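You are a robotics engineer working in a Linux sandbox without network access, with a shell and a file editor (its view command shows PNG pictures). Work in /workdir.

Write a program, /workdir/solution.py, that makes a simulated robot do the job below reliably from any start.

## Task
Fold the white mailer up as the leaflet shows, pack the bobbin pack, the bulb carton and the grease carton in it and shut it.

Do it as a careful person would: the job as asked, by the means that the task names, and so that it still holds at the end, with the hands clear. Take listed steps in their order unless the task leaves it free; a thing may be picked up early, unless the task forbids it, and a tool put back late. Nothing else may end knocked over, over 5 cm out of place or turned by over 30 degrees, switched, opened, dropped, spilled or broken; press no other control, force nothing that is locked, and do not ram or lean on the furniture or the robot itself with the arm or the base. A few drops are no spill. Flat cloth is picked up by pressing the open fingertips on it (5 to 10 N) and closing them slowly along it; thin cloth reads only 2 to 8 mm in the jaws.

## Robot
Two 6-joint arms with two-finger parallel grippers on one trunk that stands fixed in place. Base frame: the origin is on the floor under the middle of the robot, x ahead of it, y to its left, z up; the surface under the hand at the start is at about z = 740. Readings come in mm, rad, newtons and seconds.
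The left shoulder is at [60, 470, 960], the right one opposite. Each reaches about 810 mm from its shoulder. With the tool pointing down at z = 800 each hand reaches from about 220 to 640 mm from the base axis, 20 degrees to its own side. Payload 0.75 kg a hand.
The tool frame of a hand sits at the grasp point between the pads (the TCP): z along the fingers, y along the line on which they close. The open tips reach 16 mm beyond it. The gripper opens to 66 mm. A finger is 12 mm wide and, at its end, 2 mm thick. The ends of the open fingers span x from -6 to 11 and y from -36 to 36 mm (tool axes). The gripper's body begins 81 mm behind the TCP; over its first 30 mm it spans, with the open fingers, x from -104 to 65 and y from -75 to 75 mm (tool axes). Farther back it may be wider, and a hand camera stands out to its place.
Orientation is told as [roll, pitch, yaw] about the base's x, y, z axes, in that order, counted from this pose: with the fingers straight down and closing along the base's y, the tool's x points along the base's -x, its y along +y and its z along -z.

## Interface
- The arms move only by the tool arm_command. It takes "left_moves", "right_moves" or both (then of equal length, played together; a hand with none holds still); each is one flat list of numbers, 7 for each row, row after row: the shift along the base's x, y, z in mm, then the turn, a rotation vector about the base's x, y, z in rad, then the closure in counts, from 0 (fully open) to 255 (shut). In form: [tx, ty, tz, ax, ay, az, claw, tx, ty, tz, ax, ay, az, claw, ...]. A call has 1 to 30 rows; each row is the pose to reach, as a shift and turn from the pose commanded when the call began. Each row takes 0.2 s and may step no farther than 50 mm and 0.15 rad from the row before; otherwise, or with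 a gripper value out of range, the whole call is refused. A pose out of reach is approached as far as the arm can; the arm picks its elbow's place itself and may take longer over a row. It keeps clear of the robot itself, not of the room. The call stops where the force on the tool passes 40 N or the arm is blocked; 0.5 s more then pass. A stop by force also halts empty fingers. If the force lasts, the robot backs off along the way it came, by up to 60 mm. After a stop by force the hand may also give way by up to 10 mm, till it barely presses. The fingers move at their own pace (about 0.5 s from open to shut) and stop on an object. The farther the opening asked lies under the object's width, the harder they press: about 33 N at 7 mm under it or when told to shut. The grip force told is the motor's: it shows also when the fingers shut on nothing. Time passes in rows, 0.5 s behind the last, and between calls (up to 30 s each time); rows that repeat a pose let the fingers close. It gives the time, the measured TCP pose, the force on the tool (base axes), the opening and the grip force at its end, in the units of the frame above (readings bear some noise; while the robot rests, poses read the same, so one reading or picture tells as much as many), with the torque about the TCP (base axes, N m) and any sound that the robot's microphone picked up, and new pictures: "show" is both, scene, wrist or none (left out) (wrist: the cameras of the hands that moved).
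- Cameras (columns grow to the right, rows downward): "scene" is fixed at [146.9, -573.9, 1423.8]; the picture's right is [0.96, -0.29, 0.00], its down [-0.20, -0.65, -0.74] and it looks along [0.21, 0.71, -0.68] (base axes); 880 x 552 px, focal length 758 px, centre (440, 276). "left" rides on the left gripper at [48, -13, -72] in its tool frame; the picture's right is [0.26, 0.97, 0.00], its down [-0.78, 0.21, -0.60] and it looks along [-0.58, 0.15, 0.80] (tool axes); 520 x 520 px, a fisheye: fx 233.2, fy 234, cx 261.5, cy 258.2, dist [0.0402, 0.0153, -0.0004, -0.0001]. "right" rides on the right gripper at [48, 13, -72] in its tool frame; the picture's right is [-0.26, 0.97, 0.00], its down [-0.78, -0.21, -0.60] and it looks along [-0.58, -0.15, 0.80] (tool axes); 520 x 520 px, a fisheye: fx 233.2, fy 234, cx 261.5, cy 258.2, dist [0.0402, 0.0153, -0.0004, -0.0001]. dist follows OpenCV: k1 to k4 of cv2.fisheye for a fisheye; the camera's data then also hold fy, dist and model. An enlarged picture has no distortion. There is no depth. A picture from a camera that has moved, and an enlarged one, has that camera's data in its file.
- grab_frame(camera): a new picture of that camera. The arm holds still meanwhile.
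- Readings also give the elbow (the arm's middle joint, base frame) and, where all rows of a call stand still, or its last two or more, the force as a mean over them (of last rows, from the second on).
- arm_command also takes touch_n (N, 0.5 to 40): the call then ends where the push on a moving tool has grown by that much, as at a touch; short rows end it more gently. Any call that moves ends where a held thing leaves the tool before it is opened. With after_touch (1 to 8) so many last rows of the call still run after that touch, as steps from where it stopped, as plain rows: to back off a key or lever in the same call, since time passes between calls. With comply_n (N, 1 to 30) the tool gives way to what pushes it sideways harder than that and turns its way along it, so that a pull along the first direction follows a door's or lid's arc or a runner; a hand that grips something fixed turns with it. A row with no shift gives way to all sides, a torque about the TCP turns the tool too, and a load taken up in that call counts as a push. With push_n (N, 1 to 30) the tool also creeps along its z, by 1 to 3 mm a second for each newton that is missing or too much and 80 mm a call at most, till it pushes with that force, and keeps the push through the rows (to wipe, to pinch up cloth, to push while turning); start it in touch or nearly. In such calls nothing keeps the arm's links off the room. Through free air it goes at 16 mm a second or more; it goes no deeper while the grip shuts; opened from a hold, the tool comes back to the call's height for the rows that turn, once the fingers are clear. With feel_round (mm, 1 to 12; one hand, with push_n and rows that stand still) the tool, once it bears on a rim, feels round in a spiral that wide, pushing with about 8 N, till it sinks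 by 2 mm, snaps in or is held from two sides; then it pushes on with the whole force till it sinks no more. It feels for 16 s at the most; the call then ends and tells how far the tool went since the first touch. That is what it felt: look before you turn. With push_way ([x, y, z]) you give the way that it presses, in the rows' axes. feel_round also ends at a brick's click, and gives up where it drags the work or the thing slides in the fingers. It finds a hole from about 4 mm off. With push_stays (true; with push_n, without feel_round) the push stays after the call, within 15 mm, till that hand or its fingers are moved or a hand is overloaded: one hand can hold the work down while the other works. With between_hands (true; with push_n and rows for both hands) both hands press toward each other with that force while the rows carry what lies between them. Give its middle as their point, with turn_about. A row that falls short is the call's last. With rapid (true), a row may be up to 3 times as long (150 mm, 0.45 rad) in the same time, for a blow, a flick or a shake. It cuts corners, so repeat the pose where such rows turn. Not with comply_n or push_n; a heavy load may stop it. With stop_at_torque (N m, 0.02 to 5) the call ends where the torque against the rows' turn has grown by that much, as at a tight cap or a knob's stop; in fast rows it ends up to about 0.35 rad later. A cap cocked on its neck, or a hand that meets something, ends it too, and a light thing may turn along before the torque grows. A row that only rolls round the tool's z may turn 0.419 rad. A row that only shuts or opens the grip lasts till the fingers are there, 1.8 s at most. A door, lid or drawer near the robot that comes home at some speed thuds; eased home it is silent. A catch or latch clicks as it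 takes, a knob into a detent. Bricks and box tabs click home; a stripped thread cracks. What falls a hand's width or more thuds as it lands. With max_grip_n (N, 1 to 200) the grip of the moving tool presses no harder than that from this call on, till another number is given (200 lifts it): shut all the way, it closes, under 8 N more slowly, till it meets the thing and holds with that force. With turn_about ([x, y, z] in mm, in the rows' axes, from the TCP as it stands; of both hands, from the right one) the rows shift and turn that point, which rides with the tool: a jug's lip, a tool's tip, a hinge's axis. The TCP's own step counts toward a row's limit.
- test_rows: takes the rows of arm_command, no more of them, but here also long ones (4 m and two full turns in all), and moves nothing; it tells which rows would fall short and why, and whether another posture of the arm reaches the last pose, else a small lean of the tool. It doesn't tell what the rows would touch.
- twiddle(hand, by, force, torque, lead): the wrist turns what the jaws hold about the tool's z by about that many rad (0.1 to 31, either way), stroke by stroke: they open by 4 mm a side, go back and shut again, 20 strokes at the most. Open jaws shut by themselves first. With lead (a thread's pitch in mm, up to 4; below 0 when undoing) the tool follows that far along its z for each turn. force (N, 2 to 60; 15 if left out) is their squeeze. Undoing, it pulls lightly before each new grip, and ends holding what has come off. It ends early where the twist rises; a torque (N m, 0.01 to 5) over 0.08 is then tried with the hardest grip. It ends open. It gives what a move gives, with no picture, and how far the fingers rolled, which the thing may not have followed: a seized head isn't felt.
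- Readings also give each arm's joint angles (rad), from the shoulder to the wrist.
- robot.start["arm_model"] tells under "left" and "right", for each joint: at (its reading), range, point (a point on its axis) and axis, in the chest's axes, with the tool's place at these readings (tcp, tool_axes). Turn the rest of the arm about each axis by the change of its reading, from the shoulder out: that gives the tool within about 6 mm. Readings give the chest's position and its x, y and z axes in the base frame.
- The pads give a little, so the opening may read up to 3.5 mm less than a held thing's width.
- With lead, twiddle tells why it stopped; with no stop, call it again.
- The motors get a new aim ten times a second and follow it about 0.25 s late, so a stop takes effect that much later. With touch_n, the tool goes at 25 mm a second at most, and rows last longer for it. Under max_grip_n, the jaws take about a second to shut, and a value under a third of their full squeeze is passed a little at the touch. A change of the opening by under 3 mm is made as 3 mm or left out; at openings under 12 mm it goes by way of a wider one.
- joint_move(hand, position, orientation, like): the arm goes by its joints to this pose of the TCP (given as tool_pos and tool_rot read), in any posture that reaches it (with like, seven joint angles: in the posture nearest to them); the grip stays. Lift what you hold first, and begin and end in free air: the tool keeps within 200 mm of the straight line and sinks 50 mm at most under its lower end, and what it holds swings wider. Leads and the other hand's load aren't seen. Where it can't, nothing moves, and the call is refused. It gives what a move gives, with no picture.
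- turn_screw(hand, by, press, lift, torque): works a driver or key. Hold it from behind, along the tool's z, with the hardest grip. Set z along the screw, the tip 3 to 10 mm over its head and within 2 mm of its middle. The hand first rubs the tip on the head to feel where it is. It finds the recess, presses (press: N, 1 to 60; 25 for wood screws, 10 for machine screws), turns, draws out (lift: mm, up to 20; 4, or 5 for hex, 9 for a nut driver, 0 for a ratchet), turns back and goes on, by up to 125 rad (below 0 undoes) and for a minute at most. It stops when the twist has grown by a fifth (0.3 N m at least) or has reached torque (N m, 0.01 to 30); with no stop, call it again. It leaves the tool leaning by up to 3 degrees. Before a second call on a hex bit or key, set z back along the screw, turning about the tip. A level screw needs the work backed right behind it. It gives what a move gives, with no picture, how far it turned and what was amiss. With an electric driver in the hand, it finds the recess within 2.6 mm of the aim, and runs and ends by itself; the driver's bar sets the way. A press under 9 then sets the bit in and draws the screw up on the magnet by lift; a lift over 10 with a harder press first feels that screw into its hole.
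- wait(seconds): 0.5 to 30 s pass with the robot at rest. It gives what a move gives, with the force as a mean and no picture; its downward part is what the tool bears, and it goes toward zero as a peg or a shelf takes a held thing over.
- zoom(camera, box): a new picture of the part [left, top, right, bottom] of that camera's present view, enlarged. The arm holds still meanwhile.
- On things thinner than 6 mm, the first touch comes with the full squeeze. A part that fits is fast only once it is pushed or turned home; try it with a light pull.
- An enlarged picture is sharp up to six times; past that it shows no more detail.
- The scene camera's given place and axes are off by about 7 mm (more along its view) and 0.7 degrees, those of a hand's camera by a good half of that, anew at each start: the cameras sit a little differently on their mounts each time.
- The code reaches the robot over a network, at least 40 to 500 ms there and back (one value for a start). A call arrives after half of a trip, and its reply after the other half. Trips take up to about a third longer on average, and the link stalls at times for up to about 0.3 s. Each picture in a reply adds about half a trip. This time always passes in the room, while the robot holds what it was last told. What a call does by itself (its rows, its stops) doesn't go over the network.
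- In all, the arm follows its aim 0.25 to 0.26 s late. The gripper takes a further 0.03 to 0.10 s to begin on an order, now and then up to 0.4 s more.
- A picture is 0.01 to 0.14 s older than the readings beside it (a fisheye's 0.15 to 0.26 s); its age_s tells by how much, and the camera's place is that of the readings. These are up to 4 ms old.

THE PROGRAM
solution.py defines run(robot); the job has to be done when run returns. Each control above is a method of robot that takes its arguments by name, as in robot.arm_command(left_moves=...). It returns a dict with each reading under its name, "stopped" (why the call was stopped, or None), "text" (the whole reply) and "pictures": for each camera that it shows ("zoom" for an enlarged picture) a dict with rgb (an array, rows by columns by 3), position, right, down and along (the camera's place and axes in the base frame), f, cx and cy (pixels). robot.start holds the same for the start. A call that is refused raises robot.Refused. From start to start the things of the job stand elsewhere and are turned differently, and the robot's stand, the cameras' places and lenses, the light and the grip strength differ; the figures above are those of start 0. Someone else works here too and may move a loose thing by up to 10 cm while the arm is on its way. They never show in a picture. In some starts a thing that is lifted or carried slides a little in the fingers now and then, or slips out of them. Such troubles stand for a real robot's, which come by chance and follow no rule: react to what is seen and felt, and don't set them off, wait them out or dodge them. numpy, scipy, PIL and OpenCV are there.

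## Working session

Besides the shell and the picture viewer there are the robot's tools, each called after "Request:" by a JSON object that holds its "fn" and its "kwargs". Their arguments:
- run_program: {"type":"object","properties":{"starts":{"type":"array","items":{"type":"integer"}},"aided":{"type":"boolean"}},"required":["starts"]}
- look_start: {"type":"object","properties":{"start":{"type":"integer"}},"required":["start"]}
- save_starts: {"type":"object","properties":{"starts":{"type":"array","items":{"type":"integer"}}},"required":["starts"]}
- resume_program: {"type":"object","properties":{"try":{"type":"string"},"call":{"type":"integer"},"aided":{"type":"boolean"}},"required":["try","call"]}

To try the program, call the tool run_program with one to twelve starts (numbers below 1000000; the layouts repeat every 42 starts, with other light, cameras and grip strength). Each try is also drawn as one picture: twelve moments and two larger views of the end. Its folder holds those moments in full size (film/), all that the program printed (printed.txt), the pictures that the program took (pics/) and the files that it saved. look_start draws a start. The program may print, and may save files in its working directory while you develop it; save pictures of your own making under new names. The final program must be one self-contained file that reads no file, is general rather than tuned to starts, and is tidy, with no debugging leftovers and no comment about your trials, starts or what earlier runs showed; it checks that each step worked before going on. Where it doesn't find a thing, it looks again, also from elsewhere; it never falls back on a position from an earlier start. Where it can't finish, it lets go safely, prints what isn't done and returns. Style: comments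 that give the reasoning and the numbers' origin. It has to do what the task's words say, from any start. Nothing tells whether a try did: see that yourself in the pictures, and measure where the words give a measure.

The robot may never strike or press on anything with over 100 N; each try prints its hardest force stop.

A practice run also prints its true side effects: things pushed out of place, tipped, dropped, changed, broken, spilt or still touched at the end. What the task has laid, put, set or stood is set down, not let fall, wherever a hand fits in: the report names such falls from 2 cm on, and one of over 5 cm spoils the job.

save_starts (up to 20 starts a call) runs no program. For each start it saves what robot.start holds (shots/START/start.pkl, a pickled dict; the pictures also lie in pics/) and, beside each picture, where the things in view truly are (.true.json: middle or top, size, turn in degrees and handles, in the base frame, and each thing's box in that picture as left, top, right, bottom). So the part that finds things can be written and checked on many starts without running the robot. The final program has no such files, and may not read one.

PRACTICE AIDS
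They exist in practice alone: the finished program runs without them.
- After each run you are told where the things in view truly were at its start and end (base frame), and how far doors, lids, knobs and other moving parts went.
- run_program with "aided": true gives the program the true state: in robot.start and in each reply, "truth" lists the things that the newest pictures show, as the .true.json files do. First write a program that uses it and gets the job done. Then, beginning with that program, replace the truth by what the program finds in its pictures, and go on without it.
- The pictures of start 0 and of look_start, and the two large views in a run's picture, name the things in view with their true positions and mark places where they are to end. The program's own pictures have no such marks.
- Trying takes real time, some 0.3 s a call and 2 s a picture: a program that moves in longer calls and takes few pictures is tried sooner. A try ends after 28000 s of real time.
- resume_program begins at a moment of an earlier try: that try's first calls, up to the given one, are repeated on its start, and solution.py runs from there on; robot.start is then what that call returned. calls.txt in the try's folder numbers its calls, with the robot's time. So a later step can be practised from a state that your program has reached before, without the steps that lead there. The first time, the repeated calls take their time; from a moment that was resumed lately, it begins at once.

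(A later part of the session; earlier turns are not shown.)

```bash
cd /workdir; ls; ls src dev tmp | head -150; cat c.sh; wc src/*; cat src/p1_core.py
```

```text
b.sh
c.sh
dev
pics
runs
shots
solution.py
src
start0
tmp
dev:
backA.pkl
base0.py
carry.pkl
d1.py
dbg.py
dragB.pkl
e1.py
e10.py
e11.py
e12.py
e13.py
e14.py
e15.py
e16.py
e17.py
e18.py
e19.py
e2.py
e20.py
e21.py
e22.py
e23.py
e24.py
e25.py
e26.py
e27.py
e28.py
e29.py
e3.py
e30.py
e31.py
e32.py
e33.py
e34.py
e35.py
e36.py
e37.py
e4.py
e5.py
e6.py
e7.py
e8.py
e9.py
earsL.pkl
earsR.pkl
earsR2.pkl
front.pkl
job.py
let.pkl
lid.py
p1_core.py
p2_vision.py
p3_mailer.py
pack.pkl
prefold.pkl
prefront.pkl
press.pkl
rollL.pkl
seat.pkl
seatL.pkl
shut.pkl
sideR.pkl
squeeze.pkl
st39.pkl
steps.py
wing.pkl
wings.pkl

src:
p1_core.py
p2_mailer.py
p3_vision.py

tmp:
a.py
cal.pkl
cam.py
clear.py
dp.py
fit0.py
fr.py
fr2.py
geo.py
hand.png
kin.py
left.png
lib.py
lib2.py
m.png
m2.png
mosaic.py
o.txt
o1.txt
o2.txt
opt.py
r.png
rect.py
right.png
s1.py
s10.py
s11.py
s12.py
s13.py
s14.py
s15.py
s16.py
s17.py
s18.py
s19.py
s2.py
s20.py
s21.py
s22.py
s23.py
s24.py
s25.py
s26.py
s27.py
s28.py
s3.py
s4.py
s5.py
s6.py
s7.pkl
s7.py
s8.py
s9.py
t1.py
t2.py
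z.png
#!/bin/bash
cd /workdir; cat src/p[0-9]_*.py "$@" > solution.py; python3 -c "import ast;ast.parse(open('solution.py').read())"; date +%T
  310  1773 13754 src/p1_core.py
  110   628  4927 src/p2_mailer.py
  212  1464 11475 src/p3_vision.py
  632  3865 30156 total
from collections import namedtuple

import cv2
import numpy as np
from scipy.ndimage import map_coordinates
from scipy.optimize import least_squares
from scipy.spatial.transform import Rotation

HANDS = ("left", "right")
X, Y, Z = np.eye(3)


# ---------------------------------------------------------------- geometry

def vec(*values):
    return np.array(values, float)


def unit(v):
    return np.asarray(v, float) / np.linalg.norm(v)


def turn(v):
    """Rotation matrix of a rotation vector (Rodrigues)."""
    angle = np.sqrt(v[0] * v[0] + v[1] * v[1] + v[2] * v[2])
    if angle < 1e-12:
        return np.eye(3)
    k = np.array([[0, -v[2], v[1]], [v[2], 0, -v[0]], [-v[1], v[0], 0]]) / angle
    return np.eye(3) + np.sin(angle) * k + (1 - np.cos(angle)) * (k @ k)


def about(axis, degrees):
    return turn(unit(axis) * np.radians(degrees))


def cos(degrees):
    return np.cos(np.radians(degrees))


def sin(degrees):
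    return np.sin(np.radians(degrees))


def rotvec(matrix):
    return Rotation.from_matrix(matrix).as_rotvec()


def tool_axes(reading):
    """Columns: the tool's x, y, z for a [roll, pitch, yaw] reading."""
    return Rotation.from_euler("xyz", reading).as_matrix() @ np.diag([-1.0, 1.0, -1.0])


def camera_axes(picture):
    axes = np.column_stack([picture[k] for k in ("right", "down", "along")])
    return Rotation.from_matrix(axes).as_matrix()


def pointing(way, side):
    """Tool axes with the fingers along `way` and the camera toward `side`."""
    z = unit(way)
    x = unit(side - z * (z @ side))
    return np.column_stack([x, np.cross(z, x), z])


# ---------------------------------------------------------------- arms

class Unfinished(Exception):
    """A step failed and could not be mended."""


JOINTS = [0, 1, 3, 4, 5, 6]      # the third of the seven readings is a dummy
TIP = vec(2.3, 0, 16)
WRIST = vec(0, 0, -199.75)
SLACK = vec(4.7, 2, 9, 3.2, 2.8, 6.3) * 1e-3
LOADED_SLACK = vec(0, 0.56, 0, 0, 0, 0)
SAG = vec(5.5, 2.75, 2.9, 11.5, 11.5, 14) * 1e-3
Goal = namedtuple("Goal", "tip rot gap push", defaults=[np.zeros(3)])

# The hand's shape, measured in pictures of one hand taken by the other: cross sections
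# (distance behind the fingertips, x from, x to, y from, y to) in tool axes.
FINGER = [(0, -5.2, 5.2, 0, 1.5), (54, -25, 14, 5, 25), (56, -26, 25, 5, 26), (76, -31, 25, 7, 26), (92, -21, 15, 7, 26)]
BLOCKS = [[(90, -40, 25, -78, 78), (120, -40, 25, -78, 78)],          # the fingers' rail
          [(110, -118, -30, -27, 27), (160, -118, -30, -27, 27)],     # the unused depth camera
          [(120, -32, 32, -34, 34), (240, -32, 32, -34, 34)],         # motors
          [(88, 25, 65, -25, 25), (112, 25, 65, -25, 25)]]            # the fisheye


def solid(front, back):
    """Points that fill the piece between two cross sections."""
    points = []
    for t in np.linspace(0, 1, 2 + int((back[0] - front[0]) / 12)):
        depth, x0, x1, y0, y1 = vec(*front) * (1 - t) + vec(*back) * t
        points += [(x, y, -depth) for x in np.linspace(x0, x1, 2 + int((x1 - x0) / 20))
                   for y in np.linspace(y0, y1, 2 + int((y1 - y0) / 20))]
    return np.array(points)


FINGER_PIECES = [solid(*pair) for pair in zip(FINGER, FINGER[1:])]
BLOCK_PIECES = [solid(*pair) for pair in BLOCKS]


def hand_pieces(tip, rot, gap):
    """The hand as a list of convex clouds of points; the fisheye comes last."""
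    fingers = [(piece + Y * gap / 2) * (1, side, 1) for side in (1, -1) for piece in FINGER_PIECES]
    return [piece @ rot.T + tip for piece in fingers + BLOCK_PIECES]


class Arm:
    """One arm: its chain, its calibration and what it was last told."""

    def __init__(self, name, start):
        model = start["arm_model"][name]
        chest = vec(*start["chest position"])
        self.name = name
        self.rest = vec(*model["at"])[JOINTS]
        self.limits = np.array(model["range"])[JOINTS]
        self.points = np.array(model["point"])[JOINTS] + chest
        self.axes = np.array([unit(model["axis"][j]) for j in JOINTS])
        self.tcp = vec(*model["tcp"]) + chest
        self.frame = Rotation.from_matrix(np.array(model["tool_axes"]).T).as_matrix()
        self.offsets = np.zeros(6)       # true joint angles less the readings
        self.mount = np.zeros(6)         # the camera's shift and turn, tool axes
        self.gap = start[name + "_grip_width"]
        self.push = np.zeros(3)
        self.q = self.rest.copy()
        self.read(start)
        self.lag = np.zeros(6)           # where in its slack each joint's command stands
        self.order = self.q + self.sag(self.q)
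        self.aim = self.q.copy()         # where the last path was to end
        picture = start["pictures"][name]
        _, _, tcp, rot = self.chain(self.q)
        self.lens = (rot.T @ (picture["position"] - tcp), rot.T @ camera_axes(picture))

    def chain(self, q):
        """Joint points, joint axes, TCP and tool axes at the angles q."""
        rot, shift = np.eye(3), np.zeros(3)
        points, axes = np.empty((6, 3)), np.empty((6, 3))
        for j in range(6):
            points[j], axes[j] = rot @ self.points[j] + shift, rot @ self.axes[j]
            rot = rot @ turn(self.axes[j] * (q[j] - self.rest[j]))
            shift = points[j] - rot @ self.points[j]
        return points, axes, rot @ self.tcp + shift, rot @ self.frame

    def solve(self, tcp, rot, q):
        """Joint angles near q for a TCP pose, or None."""
        for _ in range(40):
            points, axes, at, now = self.chain(q)
            miss = np.r_[(tcp - at) / 200, rotvec(rot @ now.T)]
            if np.abs(miss).max() < 2e-5:
                return q
            jac = np.vstack([np.cross(axes, at - points).T / 200, axes.T])
            step = np.linalg.solve(jac.T @ jac + 1e-6 * np.eye(6), jac.T @ miss)
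            q = q + step * min(1, 0.3 / np.abs(step).max())
        return None

    def load(self, q):
        points, axes, tcp, rot = self.chain(q)
        masses = [(1, 0.79, points[1] + 0.75 * (points[2] - points[1])),
                  (2, 0.32, (points[2] + points[3]) / 2), (3, 0.41, (points[3] + points[4]) / 2),
                  (5, 0.70, tcp + rot @ vec(-20, 0, -100))]
        return vec(*[sum(np.cross(at - points[j], vec(0, 0, -9.81e-3 * kg)) @ axes[j]
                         for last, kg, at in masses if last >= j) for j in range(6)])

    def sag(self, q, push=None):
        """How far each joint's command must lie ahead to bear the arm and to push."""
        torque = -self.load(q)
        if push is not None:
            points, axes, tcp, rot = self.chain(q)
            torque += np.cross(axes, tcp + rot @ TIP - points) @ push / 1000
        return SAG * torque

    def read(self, reply):
        """Joint angles from the TCP reading, which is finer than their own."""
        coarse = vec(*reply[self.name + "_joint angles"])[JOINTS]
        points, axes, tcp, rot = self.chain(coarse)
        miss = vec(*reply[self.name + "_tool_pos"]) - tcp
        jac = np.cross(axes, tcp - points).T
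        self.q = coarse + jac.T @ np.linalg.solve(jac @ jac.T + 100 * np.eye(3), miss)
        self.width = reply[self.name + "_grip_width"]
        self.force = vec(*reply[self.name + "_wrist_force"])

    def pose(self, q=None):
        """True place of the fingertips and true tool axes."""
        _, _, tcp, rot = self.chain((self.q if q is None else q) + self.offsets)
        return tcp + rot @ TIP, rot

    def reach(self, target, lever, q):
        """Turn the first three joints of q till the point `lever` of the tool is on the target."""
        q = q.copy()
        for _ in range(40):
            points, axes, tcp, rot = self.chain(q + self.offsets)
            at = tcp + rot @ lever
            if np.abs(target - at).max() < 0.01:
                return q
            step = np.linalg.lstsq(np.cross(axes[:3], at - points[:3]).T, target - at, rcond=None)[0]
            q[:3] += step * min(1, 0.3 / np.abs(step).max())
        raise Unfinished(f"the {self.name} arm cannot reach {np.round(target)}")

    def angles(self, tip, rot):
        """Joint readings that put the fingertips there, with the elbow up and the wrist unwound."""
        q = self.reach(tip + rot @ (WRIST - TIP), WRIST, self.rest)
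        q[3:] = -self.offsets[3:]
        _, axes, _, straight = self.chain(q + self.offsets)
        sense = np.sign(axes[3] @ straight[:, 2])
        q[3:] += Rotation.from_matrix(straight.T @ rot).as_euler("ZYZ") * vec(sense, 1, sense)
        q = self.reach(tip, TIP, q)
        if (q < self.limits[:, 0]).any() or (q > self.limits[:, 1]).any():
            raise Unfinished(f"the {self.name} arm's joints do not allow the pose at {np.round(tip)}")
        return q

    def camera(self, q, offsets=None, mount=None):
        """True place and axes of the hand's camera."""
        offsets = self.offsets if offsets is None else offsets
        mount = self.mount if mount is None else mount
        _, _, tcp, rot = self.chain(q + offsets)
        return tcp + rot @ (self.lens[0] + mount[:3]), rot @ turn(mount[3:]) @ self.lens[1]

    def rows(self, steps):
        """Rows of one call that lead the joints through (angles, gap, push) steps."""
        _, _, tcp0, rot0 = self.chain(self.order)
        rows = []
        for q, gap, push in steps:
            ahead = self.sag(q, push)
            strain, slack = ahead - self.sag(q), SLACK + LOADED_SLACK * np.abs(ahead)
            self.lag = np.clip(self.lag + 8 * (q - self.aim), -slack, slack)
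            self.lag = np.where(np.abs(strain) > slack, slack * np.sign(strain), self.lag)
            self.aim, self.gap, self.push = q, gap, push
            self.order = q + ahead + self.lag
            _, _, tcp, rot = self.chain(self.order)
            claw = np.clip(255 * (1 - gap / 66), 0, 255)
            rows += [*(tcp - tcp0), *rotvec(rot @ rot0.T), round(claw)]
        return [float(v) for v in rows]

    def take_stock(self, before):
        """After a free move: the command is whatever explains the readings."""
        sag = self.sag(self.q)
        slack = SLACK + LOADED_SLACK * np.abs(sag)
        driven = (np.abs(self.q - before) > 3e-3) & (np.abs(self.lag) >= 0.9 * slack)
        self.lag = np.where(driven, self.lag, np.clip(self.order - sag - self.q, -slack, slack))
        self.aim, self.push = self.q.copy(), np.zeros(3)
        self.order = self.q + sag + self.lag


class Rig:
    """Both arms, moved along paths of (fingertip place, tool axes, gap)."""

    def __init__(self, robot):
        self.robot = robot
        self.arms = {name: Arm(name, robot.start) for name in HANDS}
        self.reply = robot.start

    def note(self, reply):
        self.reply = reply
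        for arm in self.arms.values():
            arm.read(reply)

    def plan(self, paths, pace):
        """Cut the paths into rows of at most `pace` mm; hands keep in step.

        The tips go straight while the wrist's joints turn evenly, which never winds a joint up.
        """
        plans = {name: [] for name in paths}
        last = {name: (arm.aim, Goal(*arm.pose(arm.aim), arm.gap, arm.push)) for name, arm in self.arms.items()}
        for k in range(max(map(len, paths.values()))):
            goals = {name: path[min(k, len(path) - 1)] for name, path in paths.items()}
            ends = {name: (self.arms[name].angles(goal.tip, goal.rot), goal) for name, goal in goals.items()}
            count = 1
            for name, (q, goal) in ends.items():
                old_q, old = last[name]
                count = max(count, np.linalg.norm(goal.tip - old.tip) / pace, np.linalg.norm(goal.push - old.push) / 5,
                            np.linalg.norm(q - old_q) / 0.08)
            count = int(np.ceil(count))
            for name, steps in plans.items():
                (old_q, old), (q, new) = last[name], ends[name]
                for t in np.arange(1, count + 1) / count:
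                    between = self.arms[name].reach(old.tip + t * (new.tip - old.tip), TIP, old_q + t * (q - old_q))
                    steps.append((between, old.gap + t * (new.gap - old.gap), old.push + t * (new.push - old.push)))
            last = ends
        return plans

    def move(self, pace=35, touching=False, **options):
        """Follow left= and right= paths. Unless `touching`, the hands end in free air."""
        paths = {name: options.pop(name) for name in HANDS if name in options}
        paths = {name: path if isinstance(path, list) else [path] for name, path in paths.items()}
        plans = self.plan(paths, pace)
        for first in range(0, len(next(iter(plans.values()))), 30):
            before = {name: self.arms[name].q for name in plans}
            rows = {name + "_moves": self.arms[name].rows(steps[first:first + 30]) for name, steps in plans.items()}
            self.note(self.robot.arm_command(**rows, **options))
            stopped = self.reply["stopped"] or "out of reach" in self.reply["text"]
            if stopped or not touching:
                for name in plans:
                    self.arms[name].take_stock(before[name])
            if stopped:
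                return False
        return True

    def settle(self, within=0.8, tries=4, **goals):
        """Nudge the hands onto their goals."""
        for _ in range(tries):
            off = {name: goal for name, goal in goals.items()
                   if np.linalg.norm(self.arms[name].pose()[0] - goal[0]) > within}
            if not off:
                break
            self.move(**off)

    def look(self, name):
        """A picture by one hand's camera, with both arms blanked out."""
        self.seen = self.robot.grab_frame(camera=name)
        return View(self.seen["pictures"][name], self.arms[name], self.arms.values())
```

```bash
cd /workdir; cat src/p2_mailer.py; cat src/p3_vision.py
```

```text
# ---------------------------------------------------------------- the mailer

TABLE = 740.0
CARD = 3.0
LEFT, RIGHT = -1, 1


def mirrored(half):
    return half + [(-x, y) for x, y in half[::-1]]


# The flat blank, traced from rectified pictures: x to its right, y toward its lid, from the middle of its bottom.
# name: (the panel it hangs on, a point of its crease, the way it points when flat, outline anticlockwise)
PANELS = {
    "base": (None, (0, 0), None, mirrored([(83.3, -54), (83.3, 54)])),
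    "front": ("base", (0, -54), -Y, mirrored([(0, -95.5), (7.4, -98.6), (10.5, -106), (80, -106), (80, -54)])),
    "back": ("base", (0, 54), Y, mirrored([(80, 54), (80, 107)])),
    "lid": ("back", (0, 107), Y, mirrored([(72.3, 107), (72.3, 211.5)])),
    "flap": ("lid", (0, 211.5), Y, mirrored([(67.3, 211.5), (67.3, 240), (65.9, 246.9), (62, 252.7), (56.2, 256.6),
                                             (49.3, 258)])),
}
EAR = [(80, 56.5), (126, 56.5), (129.3, 60), (129.3, 88), (104.5, 102.2), (80, 104.2)]
for _side in (LEFT, RIGHT):
    for _name, _parent, _x, _outline in [
            ("front ear", "front", 80, [(x, -y) for x, y in EAR[::-1]]),
            ("back ear", "back", 80, EAR),
            ("outer", "base", 83.3, [(83.3, -55), (136.4, -55), (136.4, 55), (83.3, 55)]),
            ("top", ("outer", _side), 136.4, [(136.4, -51.2), (143.1, -51.2), (143.1, 51.2), (136.4, 51.2)]),
            ("inner", ("top", _side), 143.1, [(143.1, -51), (193.4, -47.6), (193.4, -38), (197, -38), (197, -18),
                                              (193.4, -18), (193.4, 18), (197, 18), (197, 38), (193.4, 38),
                                              (193.4, 47.6), (143.1, 51)]),
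            ("wing", "lid", 72.3, [(72.3, 110), (89, 113.5), (103, 123), (112.5, 137), (115.7, 154),
                                   (115.7, 189.4), (72.3, 204.2)])]:
        PANELS[_name, _side] = (_parent, (_side * _x, 0), _side * X, [(_side * x, y) for x, y in _outline[::_side]])
NAMES = list(PANELS)
HINGES = NAMES[1:]


def lineage(name):
    return [] if name is None else [name] + lineage(PANELS[name][0])


CARRIES = np.array([[hinge in lineage(name) for hinge in HINGES] for name in NAMES])
GRID, CORNER = 0.5, vec(-200, -110)      # a chart of the blank that tells which panel a point is on
CHART = np.full((750, 800), -1, np.int32)
for _k, _panel in enumerate(PANELS.values()):
    cv2.fillPoly(CHART, [np.round((np.array(_panel[3]) - CORNER) / GRID).astype(np.int32)], _k)


def panel_at(points):
    cells = np.round((points - CORNER) / GRID).clip(0, (799, 749)).astype(int)
    return CHART[cells[..., 1], cells[..., 0]]


def trace_edges():
    """Points 4 mm apart on all outlines: place, outward normal, panel, and whether the card is cut there."""
    found = []
    for k, panel in enumerate(PANELS.values()):
        corners = np.array(panel[3], float)
        for a, b in zip(corners, np.roll(corners, -1, axis=0)):
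            count = int(np.linalg.norm(b - a) / 4)
            for t in (np.arange(count) + 0.5) / count:
                point, out = a + t * (b - a), unit(b - a)[::-1] * (1, -1)
                found.append(((*point, CARD / 2), (*out, 0), k, panel_at(point + 0.9 * out) < 0))
    return map(np.array, zip(*found))


EDGE_POINT, EDGE_OUT, EDGE_PANEL, EDGE_CUT = trace_edges()


class Mailer:
    """Where the mailer's bottom lies (x, y, yaw) and how far each crease is folded, in degrees."""

    def __init__(self, x, y, yaw, folds=()):
        self.site, self.origin, self.rot = vec(x, y, yaw), vec(x, y, TABLE), about(Z, yaw)
        self.folds = {**dict.fromkeys(HINGES, 0.0), **dict(folds)}

    def at(self, site):
        return Mailer(*site, self.folds)

    def bent(self, folds):
        return Mailer(*self.site, {**self.folds, **folds})

    def nudged(self, change):
        return Mailer(*self.site + change[:3], {n: self.folds[n] + c for n, c in zip(HINGES, change[3:])})

    def world(self, points):
        return np.asarray(points, float) @ self.rot.T + self.origin

    def local(self, points):
        return (points - self.origin) @ self.rot

    def goal(self, tip, rot, gap, push=(0, 0, 0)):
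        return Goal(self.world(tip), self.rot @ rot, gap, self.rot @ push)

    def frames(self):
        """Rotations and shifts that take the panels from the flat blank to their places in the room."""
        frames = {"base": (self.rot, self.origin)}
        for name in HINGES:
            parent, crease, way, _ = PANELS[name]
            rot, shift = frames[parent]
            own, crease = turn(vec(way[1], -way[0], 0) * np.radians(self.folds[name])), vec(*crease, CARD / 2)
            frames[name] = rot @ own, shift + rot @ (crease - own @ crease)
        return map(np.array, zip(*frames.values()))

    def edges(self):
        rots, shifts = self.frames()
        return np.einsum("nij,nj->ni", rots[EDGE_PANEL], EDGE_POINT) + shifts[EDGE_PANEL]


# ---------------------------------------------------------------- seeing

class View:
    """A fisheye picture, balanced so that white card reads 1, with the arms blanked out."""

    def __init__(self, picture, arm, arms):
        self.picture, self.arm, self.q = picture, arm, arm.q.copy()
        rgb = cv2.GaussianBlur(picture["rgb"].astype(np.float32), (0, 0), 0.7)
        self.rgb = rgb / np.median(rgb[rgb[..., 2] >= np.percentile(rgb[..., 2], 97)], axis=0)
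        red, green, blue = np.moveaxis(self.rgb, 2, 0)
        # Shading hides the card's edges in brightness, but not in colour: table and cut edges are tan.
        self.tan = red - blue
        self.hue = self.tan / (red + blue + 0.02)      # card 0 to 0.05, table 0.13 to 0.2
        self.open = np.zeros(red.shape, np.uint8)
        cv2.circle(self.open, (260, 260), 258, 1, -1)
        place, axes = self.camera()
        for other in arms:
            pieces = hand_pieces(*other.pose(), other.width)
            if other is arm:
                pieces = pieces[:-len(BLOCKS)]
            else:
                joints = other.chain(other.q + other.offsets)[0]
                ball = 40 * np.vstack([np.eye(3), -np.eye(3)])
                pieces += [ball + p for a, b in (joints[1:3], joints[2:5:2]) for p in np.linspace(a, b, 10)]
            for piece in pieces:
                piece = piece[(piece - place) @ axes[:, 2] > 5]
                if len(piece):
                    cv2.fillConvexPoly(self.open, cv2.convexHull(self.project(piece).astype(np.int32)), 0)
        self.open = cv2.erode(self.open, np.ones((7, 7), np.uint8), borderValue=0)
        white = (self.hue < 0.07) & (green > 0.35)
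        self.kind = (white * 1.0 - (self.hue > 0.1)).astype(np.float32) * self.open    # card 1, table -1

    def camera(self):
        return self.arm.camera(self.q)

    def project(self, points, camera=None):
        place, axes = self.camera() if camera is None else camera
        p, local = self.picture, (points - place) @ axes
        radius = np.hypot(local[..., 0], local[..., 1]) + 1e-9
        angle = np.arctan2(radius, local[..., 2])
        scale = angle * np.polyval([*p["dist"][::-1], 1], angle ** 2) / radius
        return np.stack([p["cx"] + p["f"] * scale * local[..., 0], p["cy"] + p["fy"] * scale * local[..., 1]], -1)


def sample(image, pixels):
    """Values at a 2-D array of pixel places; nothing beyond the border."""
    return cv2.remap(image, pixels.astype(np.float32), None, cv2.INTER_LINEAR)


def dot(a, b):
    return (a * b).sum(-1)


def seen_edges(view, camera, mailer, everywhere=False):
    """The edges that should show as white against tan.

    Gives their numbers, their places, the way across them toward the tan side, and which of them are silhouettes.
    """
    rots, shifts = mailer.frames()
    own = rots[EDGE_PANEL]
    points = np.einsum("nij,nj->ni", own, EDGE_POINT) + shifts[EDGE_PANEL]
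    out, face = np.einsum("nij,nj->ni", own, EDGE_OUT), own[:, :, 2]
    ray = camera[0] - points
    far = np.linalg.norm(ray, axis=1)
    ray /= far[:, None]
    face = face * np.sign(dot(face, ray))[:, None]
    facing = dot(out, ray)
    across = np.cross(ray, np.cross(face, out))
    across *= (np.sign(dot(across, out - face * (facing > 0)[:, None])) / np.linalg.norm(across, axis=1))[:, None]
    points = points + face * np.where(EDGE_CUT | (facing < 0), CARD / 2, -CARD / 2)[:, None]

    def crossed(targets, until):
        eye = np.einsum("kj,kji->ki", camera[0] - shifts, rots)[:, None]
        rays = np.einsum("nj,kji->kni", targets - camera[0], rots)
        t = (CARD / 2 - eye[..., 2]) / (rays[..., 2] + 1e-9)
        number = np.arange(len(NAMES))[:, None]
        on = panel_at(eye[..., :2] + t[..., None] * rays[..., :2]) == number
        return (on & (t > 0) & (t < until) & (number != EDGE_PANEL)).any(0)

    alone = ~crossed(points + 3.5 * across, np.inf)
    flutes = EDGE_CUT & (CARD * facing * view.picture["f"] / far > 1.2) & ~crossed(points + 2 * across, 1)
    shown = (alone | flutes) & ~crossed(points - 2 * across, 1) & ((dot(face, ray) > 0.15) | (facing > 0))
    shown &= everywhere or sample(view.open, view.project(points, camera)[None])[0] > 0
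    return np.flatnonzero(shown), points[shown], across[shown], alone[shown]


def find_edges(view, camera, points, across, reach):
    """Seek the step from white to tan within `reach` pixels: where found, how far off in mm, and pixels per mm."""
    if not len(points):
        return np.zeros(0, bool), np.zeros(0), np.zeros(0)
    pixels = view.project(points, camera)
    way = view.project(points + across, camera) - pixels
    scale = np.linalg.norm(way, axis=1)
    steps = np.arange(-reach - 3, reach + 3.01, 0.5)
    lines = pixels[:, None] + steps[None, :, None] * (way / scale[:, None])[:, None]
    tan, white = sample(view.tan, lines), sample(view.kind, lines) > 0.3
    rise = np.zeros_like(tan)
    rise[:, 2:-2] = tan[:, 4:] - tan[:, :-4]
    peak = np.zeros_like(white)
    peak[:, 6:-6] = white[:, 1:-11] & (rise[:, 6:-6] >= np.maximum(rise[:, 5:-7], rise[:, 7:-5]))
    peak &= rise > 0.025
    best = (np.minimum(rise, 0.06) * peak * np.exp(-(steps / reach) ** 2)).argmax(1).clip(1, len(steps) - 2)
    rows = np.arange(len(best))
    a, b, c = rise[rows, best - 1], rise[rows, best], rise[rows, best + 1]
    shift = steps[best] + 0.5 * np.clip(0.5 * (a - c) / np.minimum(a - 2 * b + c, -1e-6), -1, 1)
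    return peak[rows, best], shift / scale, scale


Fit = namedtuple("Fit", "mailer hits tries doubt matches")


def fit_mailer(views, guess, loose=(), wobble=0.3, reaches=(14, 10, 7, 5, 3, 2, 2)):
    """Lay the model's edges on the pictures' by moving it, bending its creases and letting the cameras give a little.

    `loose` tells by how many degrees creases may be off (2 if unnamed), `wobble` the same of the cameras.
    The result counts, by panel, the edge points found and sought; `doubt` is the spread left in each figure.
    """
    spread = np.r_[30, 30, 15, [dict(loose).get(name, 2) for name in HINGES],
                   np.tile([4 * wobble] * 3 + [wobble] * 3, len(views))]
    state, degree = np.zeros(len(spread)), np.radians(1)
    for reach in reaches:
        mailer = guess.nudged(state)
        rots, shifts = mailer.frames()
        creases = np.array([rot @ (*PANELS[n][1], CARD / 2) + s for n, rot, s in zip(NAMES, rots, shifts)][1:])
        axes = np.array([rot @ np.cross(PANELS[n][2], Z) for n, rot in zip(HINGES, rots[1:])])
        rows, misses, matches, hits, tries = [], [], [], np.zeros(len(NAMES)), np.zeros(len(NAMES))
        for k, view in enumerate(views):
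            first = 3 + len(HINGES) + 6 * k
            place, frame = view.camera()
            camera = place + state[first:first + 3], turn(state[first + 3:first + 6] * degree) @ frame
            numbers, points, across, _ = seen_edges(view, camera, mailer)
            found, shift, scale = find_edges(view, camera, points, across, reach)
            row = np.zeros((len(points), len(spread)))
            row[:, :2], row[:, 2] = across[:, :2], np.cross(points - mailer.origin, across)[:, 2] * degree
            row[:, 3:3 + len(HINGES)] = (dot(np.cross(points[:, None] - creases, across[:, None]), axes)
                                         * degree * CARRIES[EDGE_PANEL[numbers]])
            row[:, first:first + 6] = -np.c_[across, np.cross(points - camera[0], across) * degree]
            rows.append((row * scale[:, None])[found])
            misses.append((shift * scale)[found])
            good = found & (np.abs(shift * scale) < 1.2)
            np.add.at(tries, EDGE_PANEL[numbers], 1)
            np.add.at(hits, EDGE_PANEL[numbers[good]], 1)
            pixels, beyond = (view.project((points + across * (shift + d)[:, None])[good], camera) for d in (0, 1))
            matches.append((view, mailer.local(points[good]), pixels, (beyond - pixels) / scale[good, None]))
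        rows, misses, step = np.vstack(rows), np.concatenate(misses), np.zeros(len(spread))
        for _ in range(5):
            # Neighbouring points err together, so a point counts as good to 1.5 pixels at best.
            weights = 1 / (1 + ((misses - rows @ step) / (reach / 3)) ** 2) ** 2 / max(1.5, reach / 2) ** 2
            normal = rows.T @ (rows * weights[:, None]) + np.diag(spread ** -2.0)
            step = np.linalg.solve(normal, rows.T @ (weights * misses) - state / spread ** 2)
        state += step
    mailer = guess.nudged(state)
    doubt = np.sqrt(np.diag(np.linalg.inv(normal)))
    return Fit(mailer, hits, tries, dict(zip(["x", "y", "yaw"] + HINGES, doubt)), matches)


def merit(fit):
    return fit.hits.sum() - 0.4 * fit.tries.sum()


def likely_sites(views, guess, shift, twist, count=4):
    """The sites, within `shift` mm and `twist` degrees of the guess, where the mailer's silhouette fits best."""
    steps = np.arange(-shift, shift + 1, 12)
    grid = np.stack(np.meshgrid(steps, steps, 0), -1).reshape(-1, 1, 3)
    yaws = np.arange(-twist, twist + 1, 6)
    scores = np.zeros((len(yaws), len(grid)))
    for view in views:
        camera, kind = view.camera(), cv2.GaussianBlur(view.kind, (0, 0), 2.5)
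        for k, yaw in enumerate(yaws):
            _, points, across, alone = seen_edges(view, camera, guess.at(guess.site + (0, 0, yaw)), everywhere=True)
            points, across = points[alone][::4], 9 * across[alone][::4]
            inner, outer = (sample(kind, view.project(grid + points + way, camera)) for way in (-across, across))
            scores[k] += np.minimum(inner, -outer).clip(-0.3, 1).sum(1)
    sites = []
    for k in np.argsort(-scores.ravel())[:300]:
        site = guess.site + (*grid[k % len(grid), 0, :2], yaws[k // len(grid)])
        if all(np.abs(site - other).max() > 13 for other in sites):
            sites.append(site)
    return sites[:count]


def locate(views, guess, shift, twist, **options):
    """The best fit among the guess and the likely sites around it."""
    sites = [guess.site] + likely_sites(views, guess, shift, twist)
    return max((fit_mailer(views, guess.at(site), **options) for site in sites), key=merit)


def calibrate(arms, sittings):
    """Fit both arms' joint offsets and camera mounts to pictures of the flat blank.

    Each sitting is a mailer and the matches of the pictures taken while it lay still; the mailers are corrected too.
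    The spreads are those that the robot's description gives for the readings and the cameras.
    """
    spread = np.tile(np.r_[np.radians([2, 1.5, 1.5, 4, 4, 4]), [3] * 3, np.radians([0.4] * 3)], 2)

    def misses(v):
        out = [v[:24] / spread]
        for site, (_, matches) in zip(v[24:].reshape(-1, 3), sittings):
            mailer = Mailer(*site)
            for view, points, pixels, across in matches:
                own = v[12 * HANDS.index(view.arm.name):][:12]
                seen = view.project(mailer.world(points), view.arm.camera(view.q, own[:6], own[6:]))
                out.append(dot(seen - pixels, across) * 0.3)
        return np.concatenate(out)

    first = np.concatenate([np.r_[arms[n].offsets, arms[n].mount] for n in HANDS] + [m.site for m, _ in sittings])
    fit = least_squares(misses, first, x_scale=np.r_[spread, np.tile([3, 3, 1], len(sittings))], ftol=1e-4)
    for k, name in enumerate(HANDS):
        arms[name].offsets, arms[name].mount = fit.x[12 * k:][:6], fit.x[12 * k + 6:][:6]
    return Mailer(*fit.x[-3:]), np.sqrt(np.mean(fit.fun[24:] ** 2)) / 0.3
```

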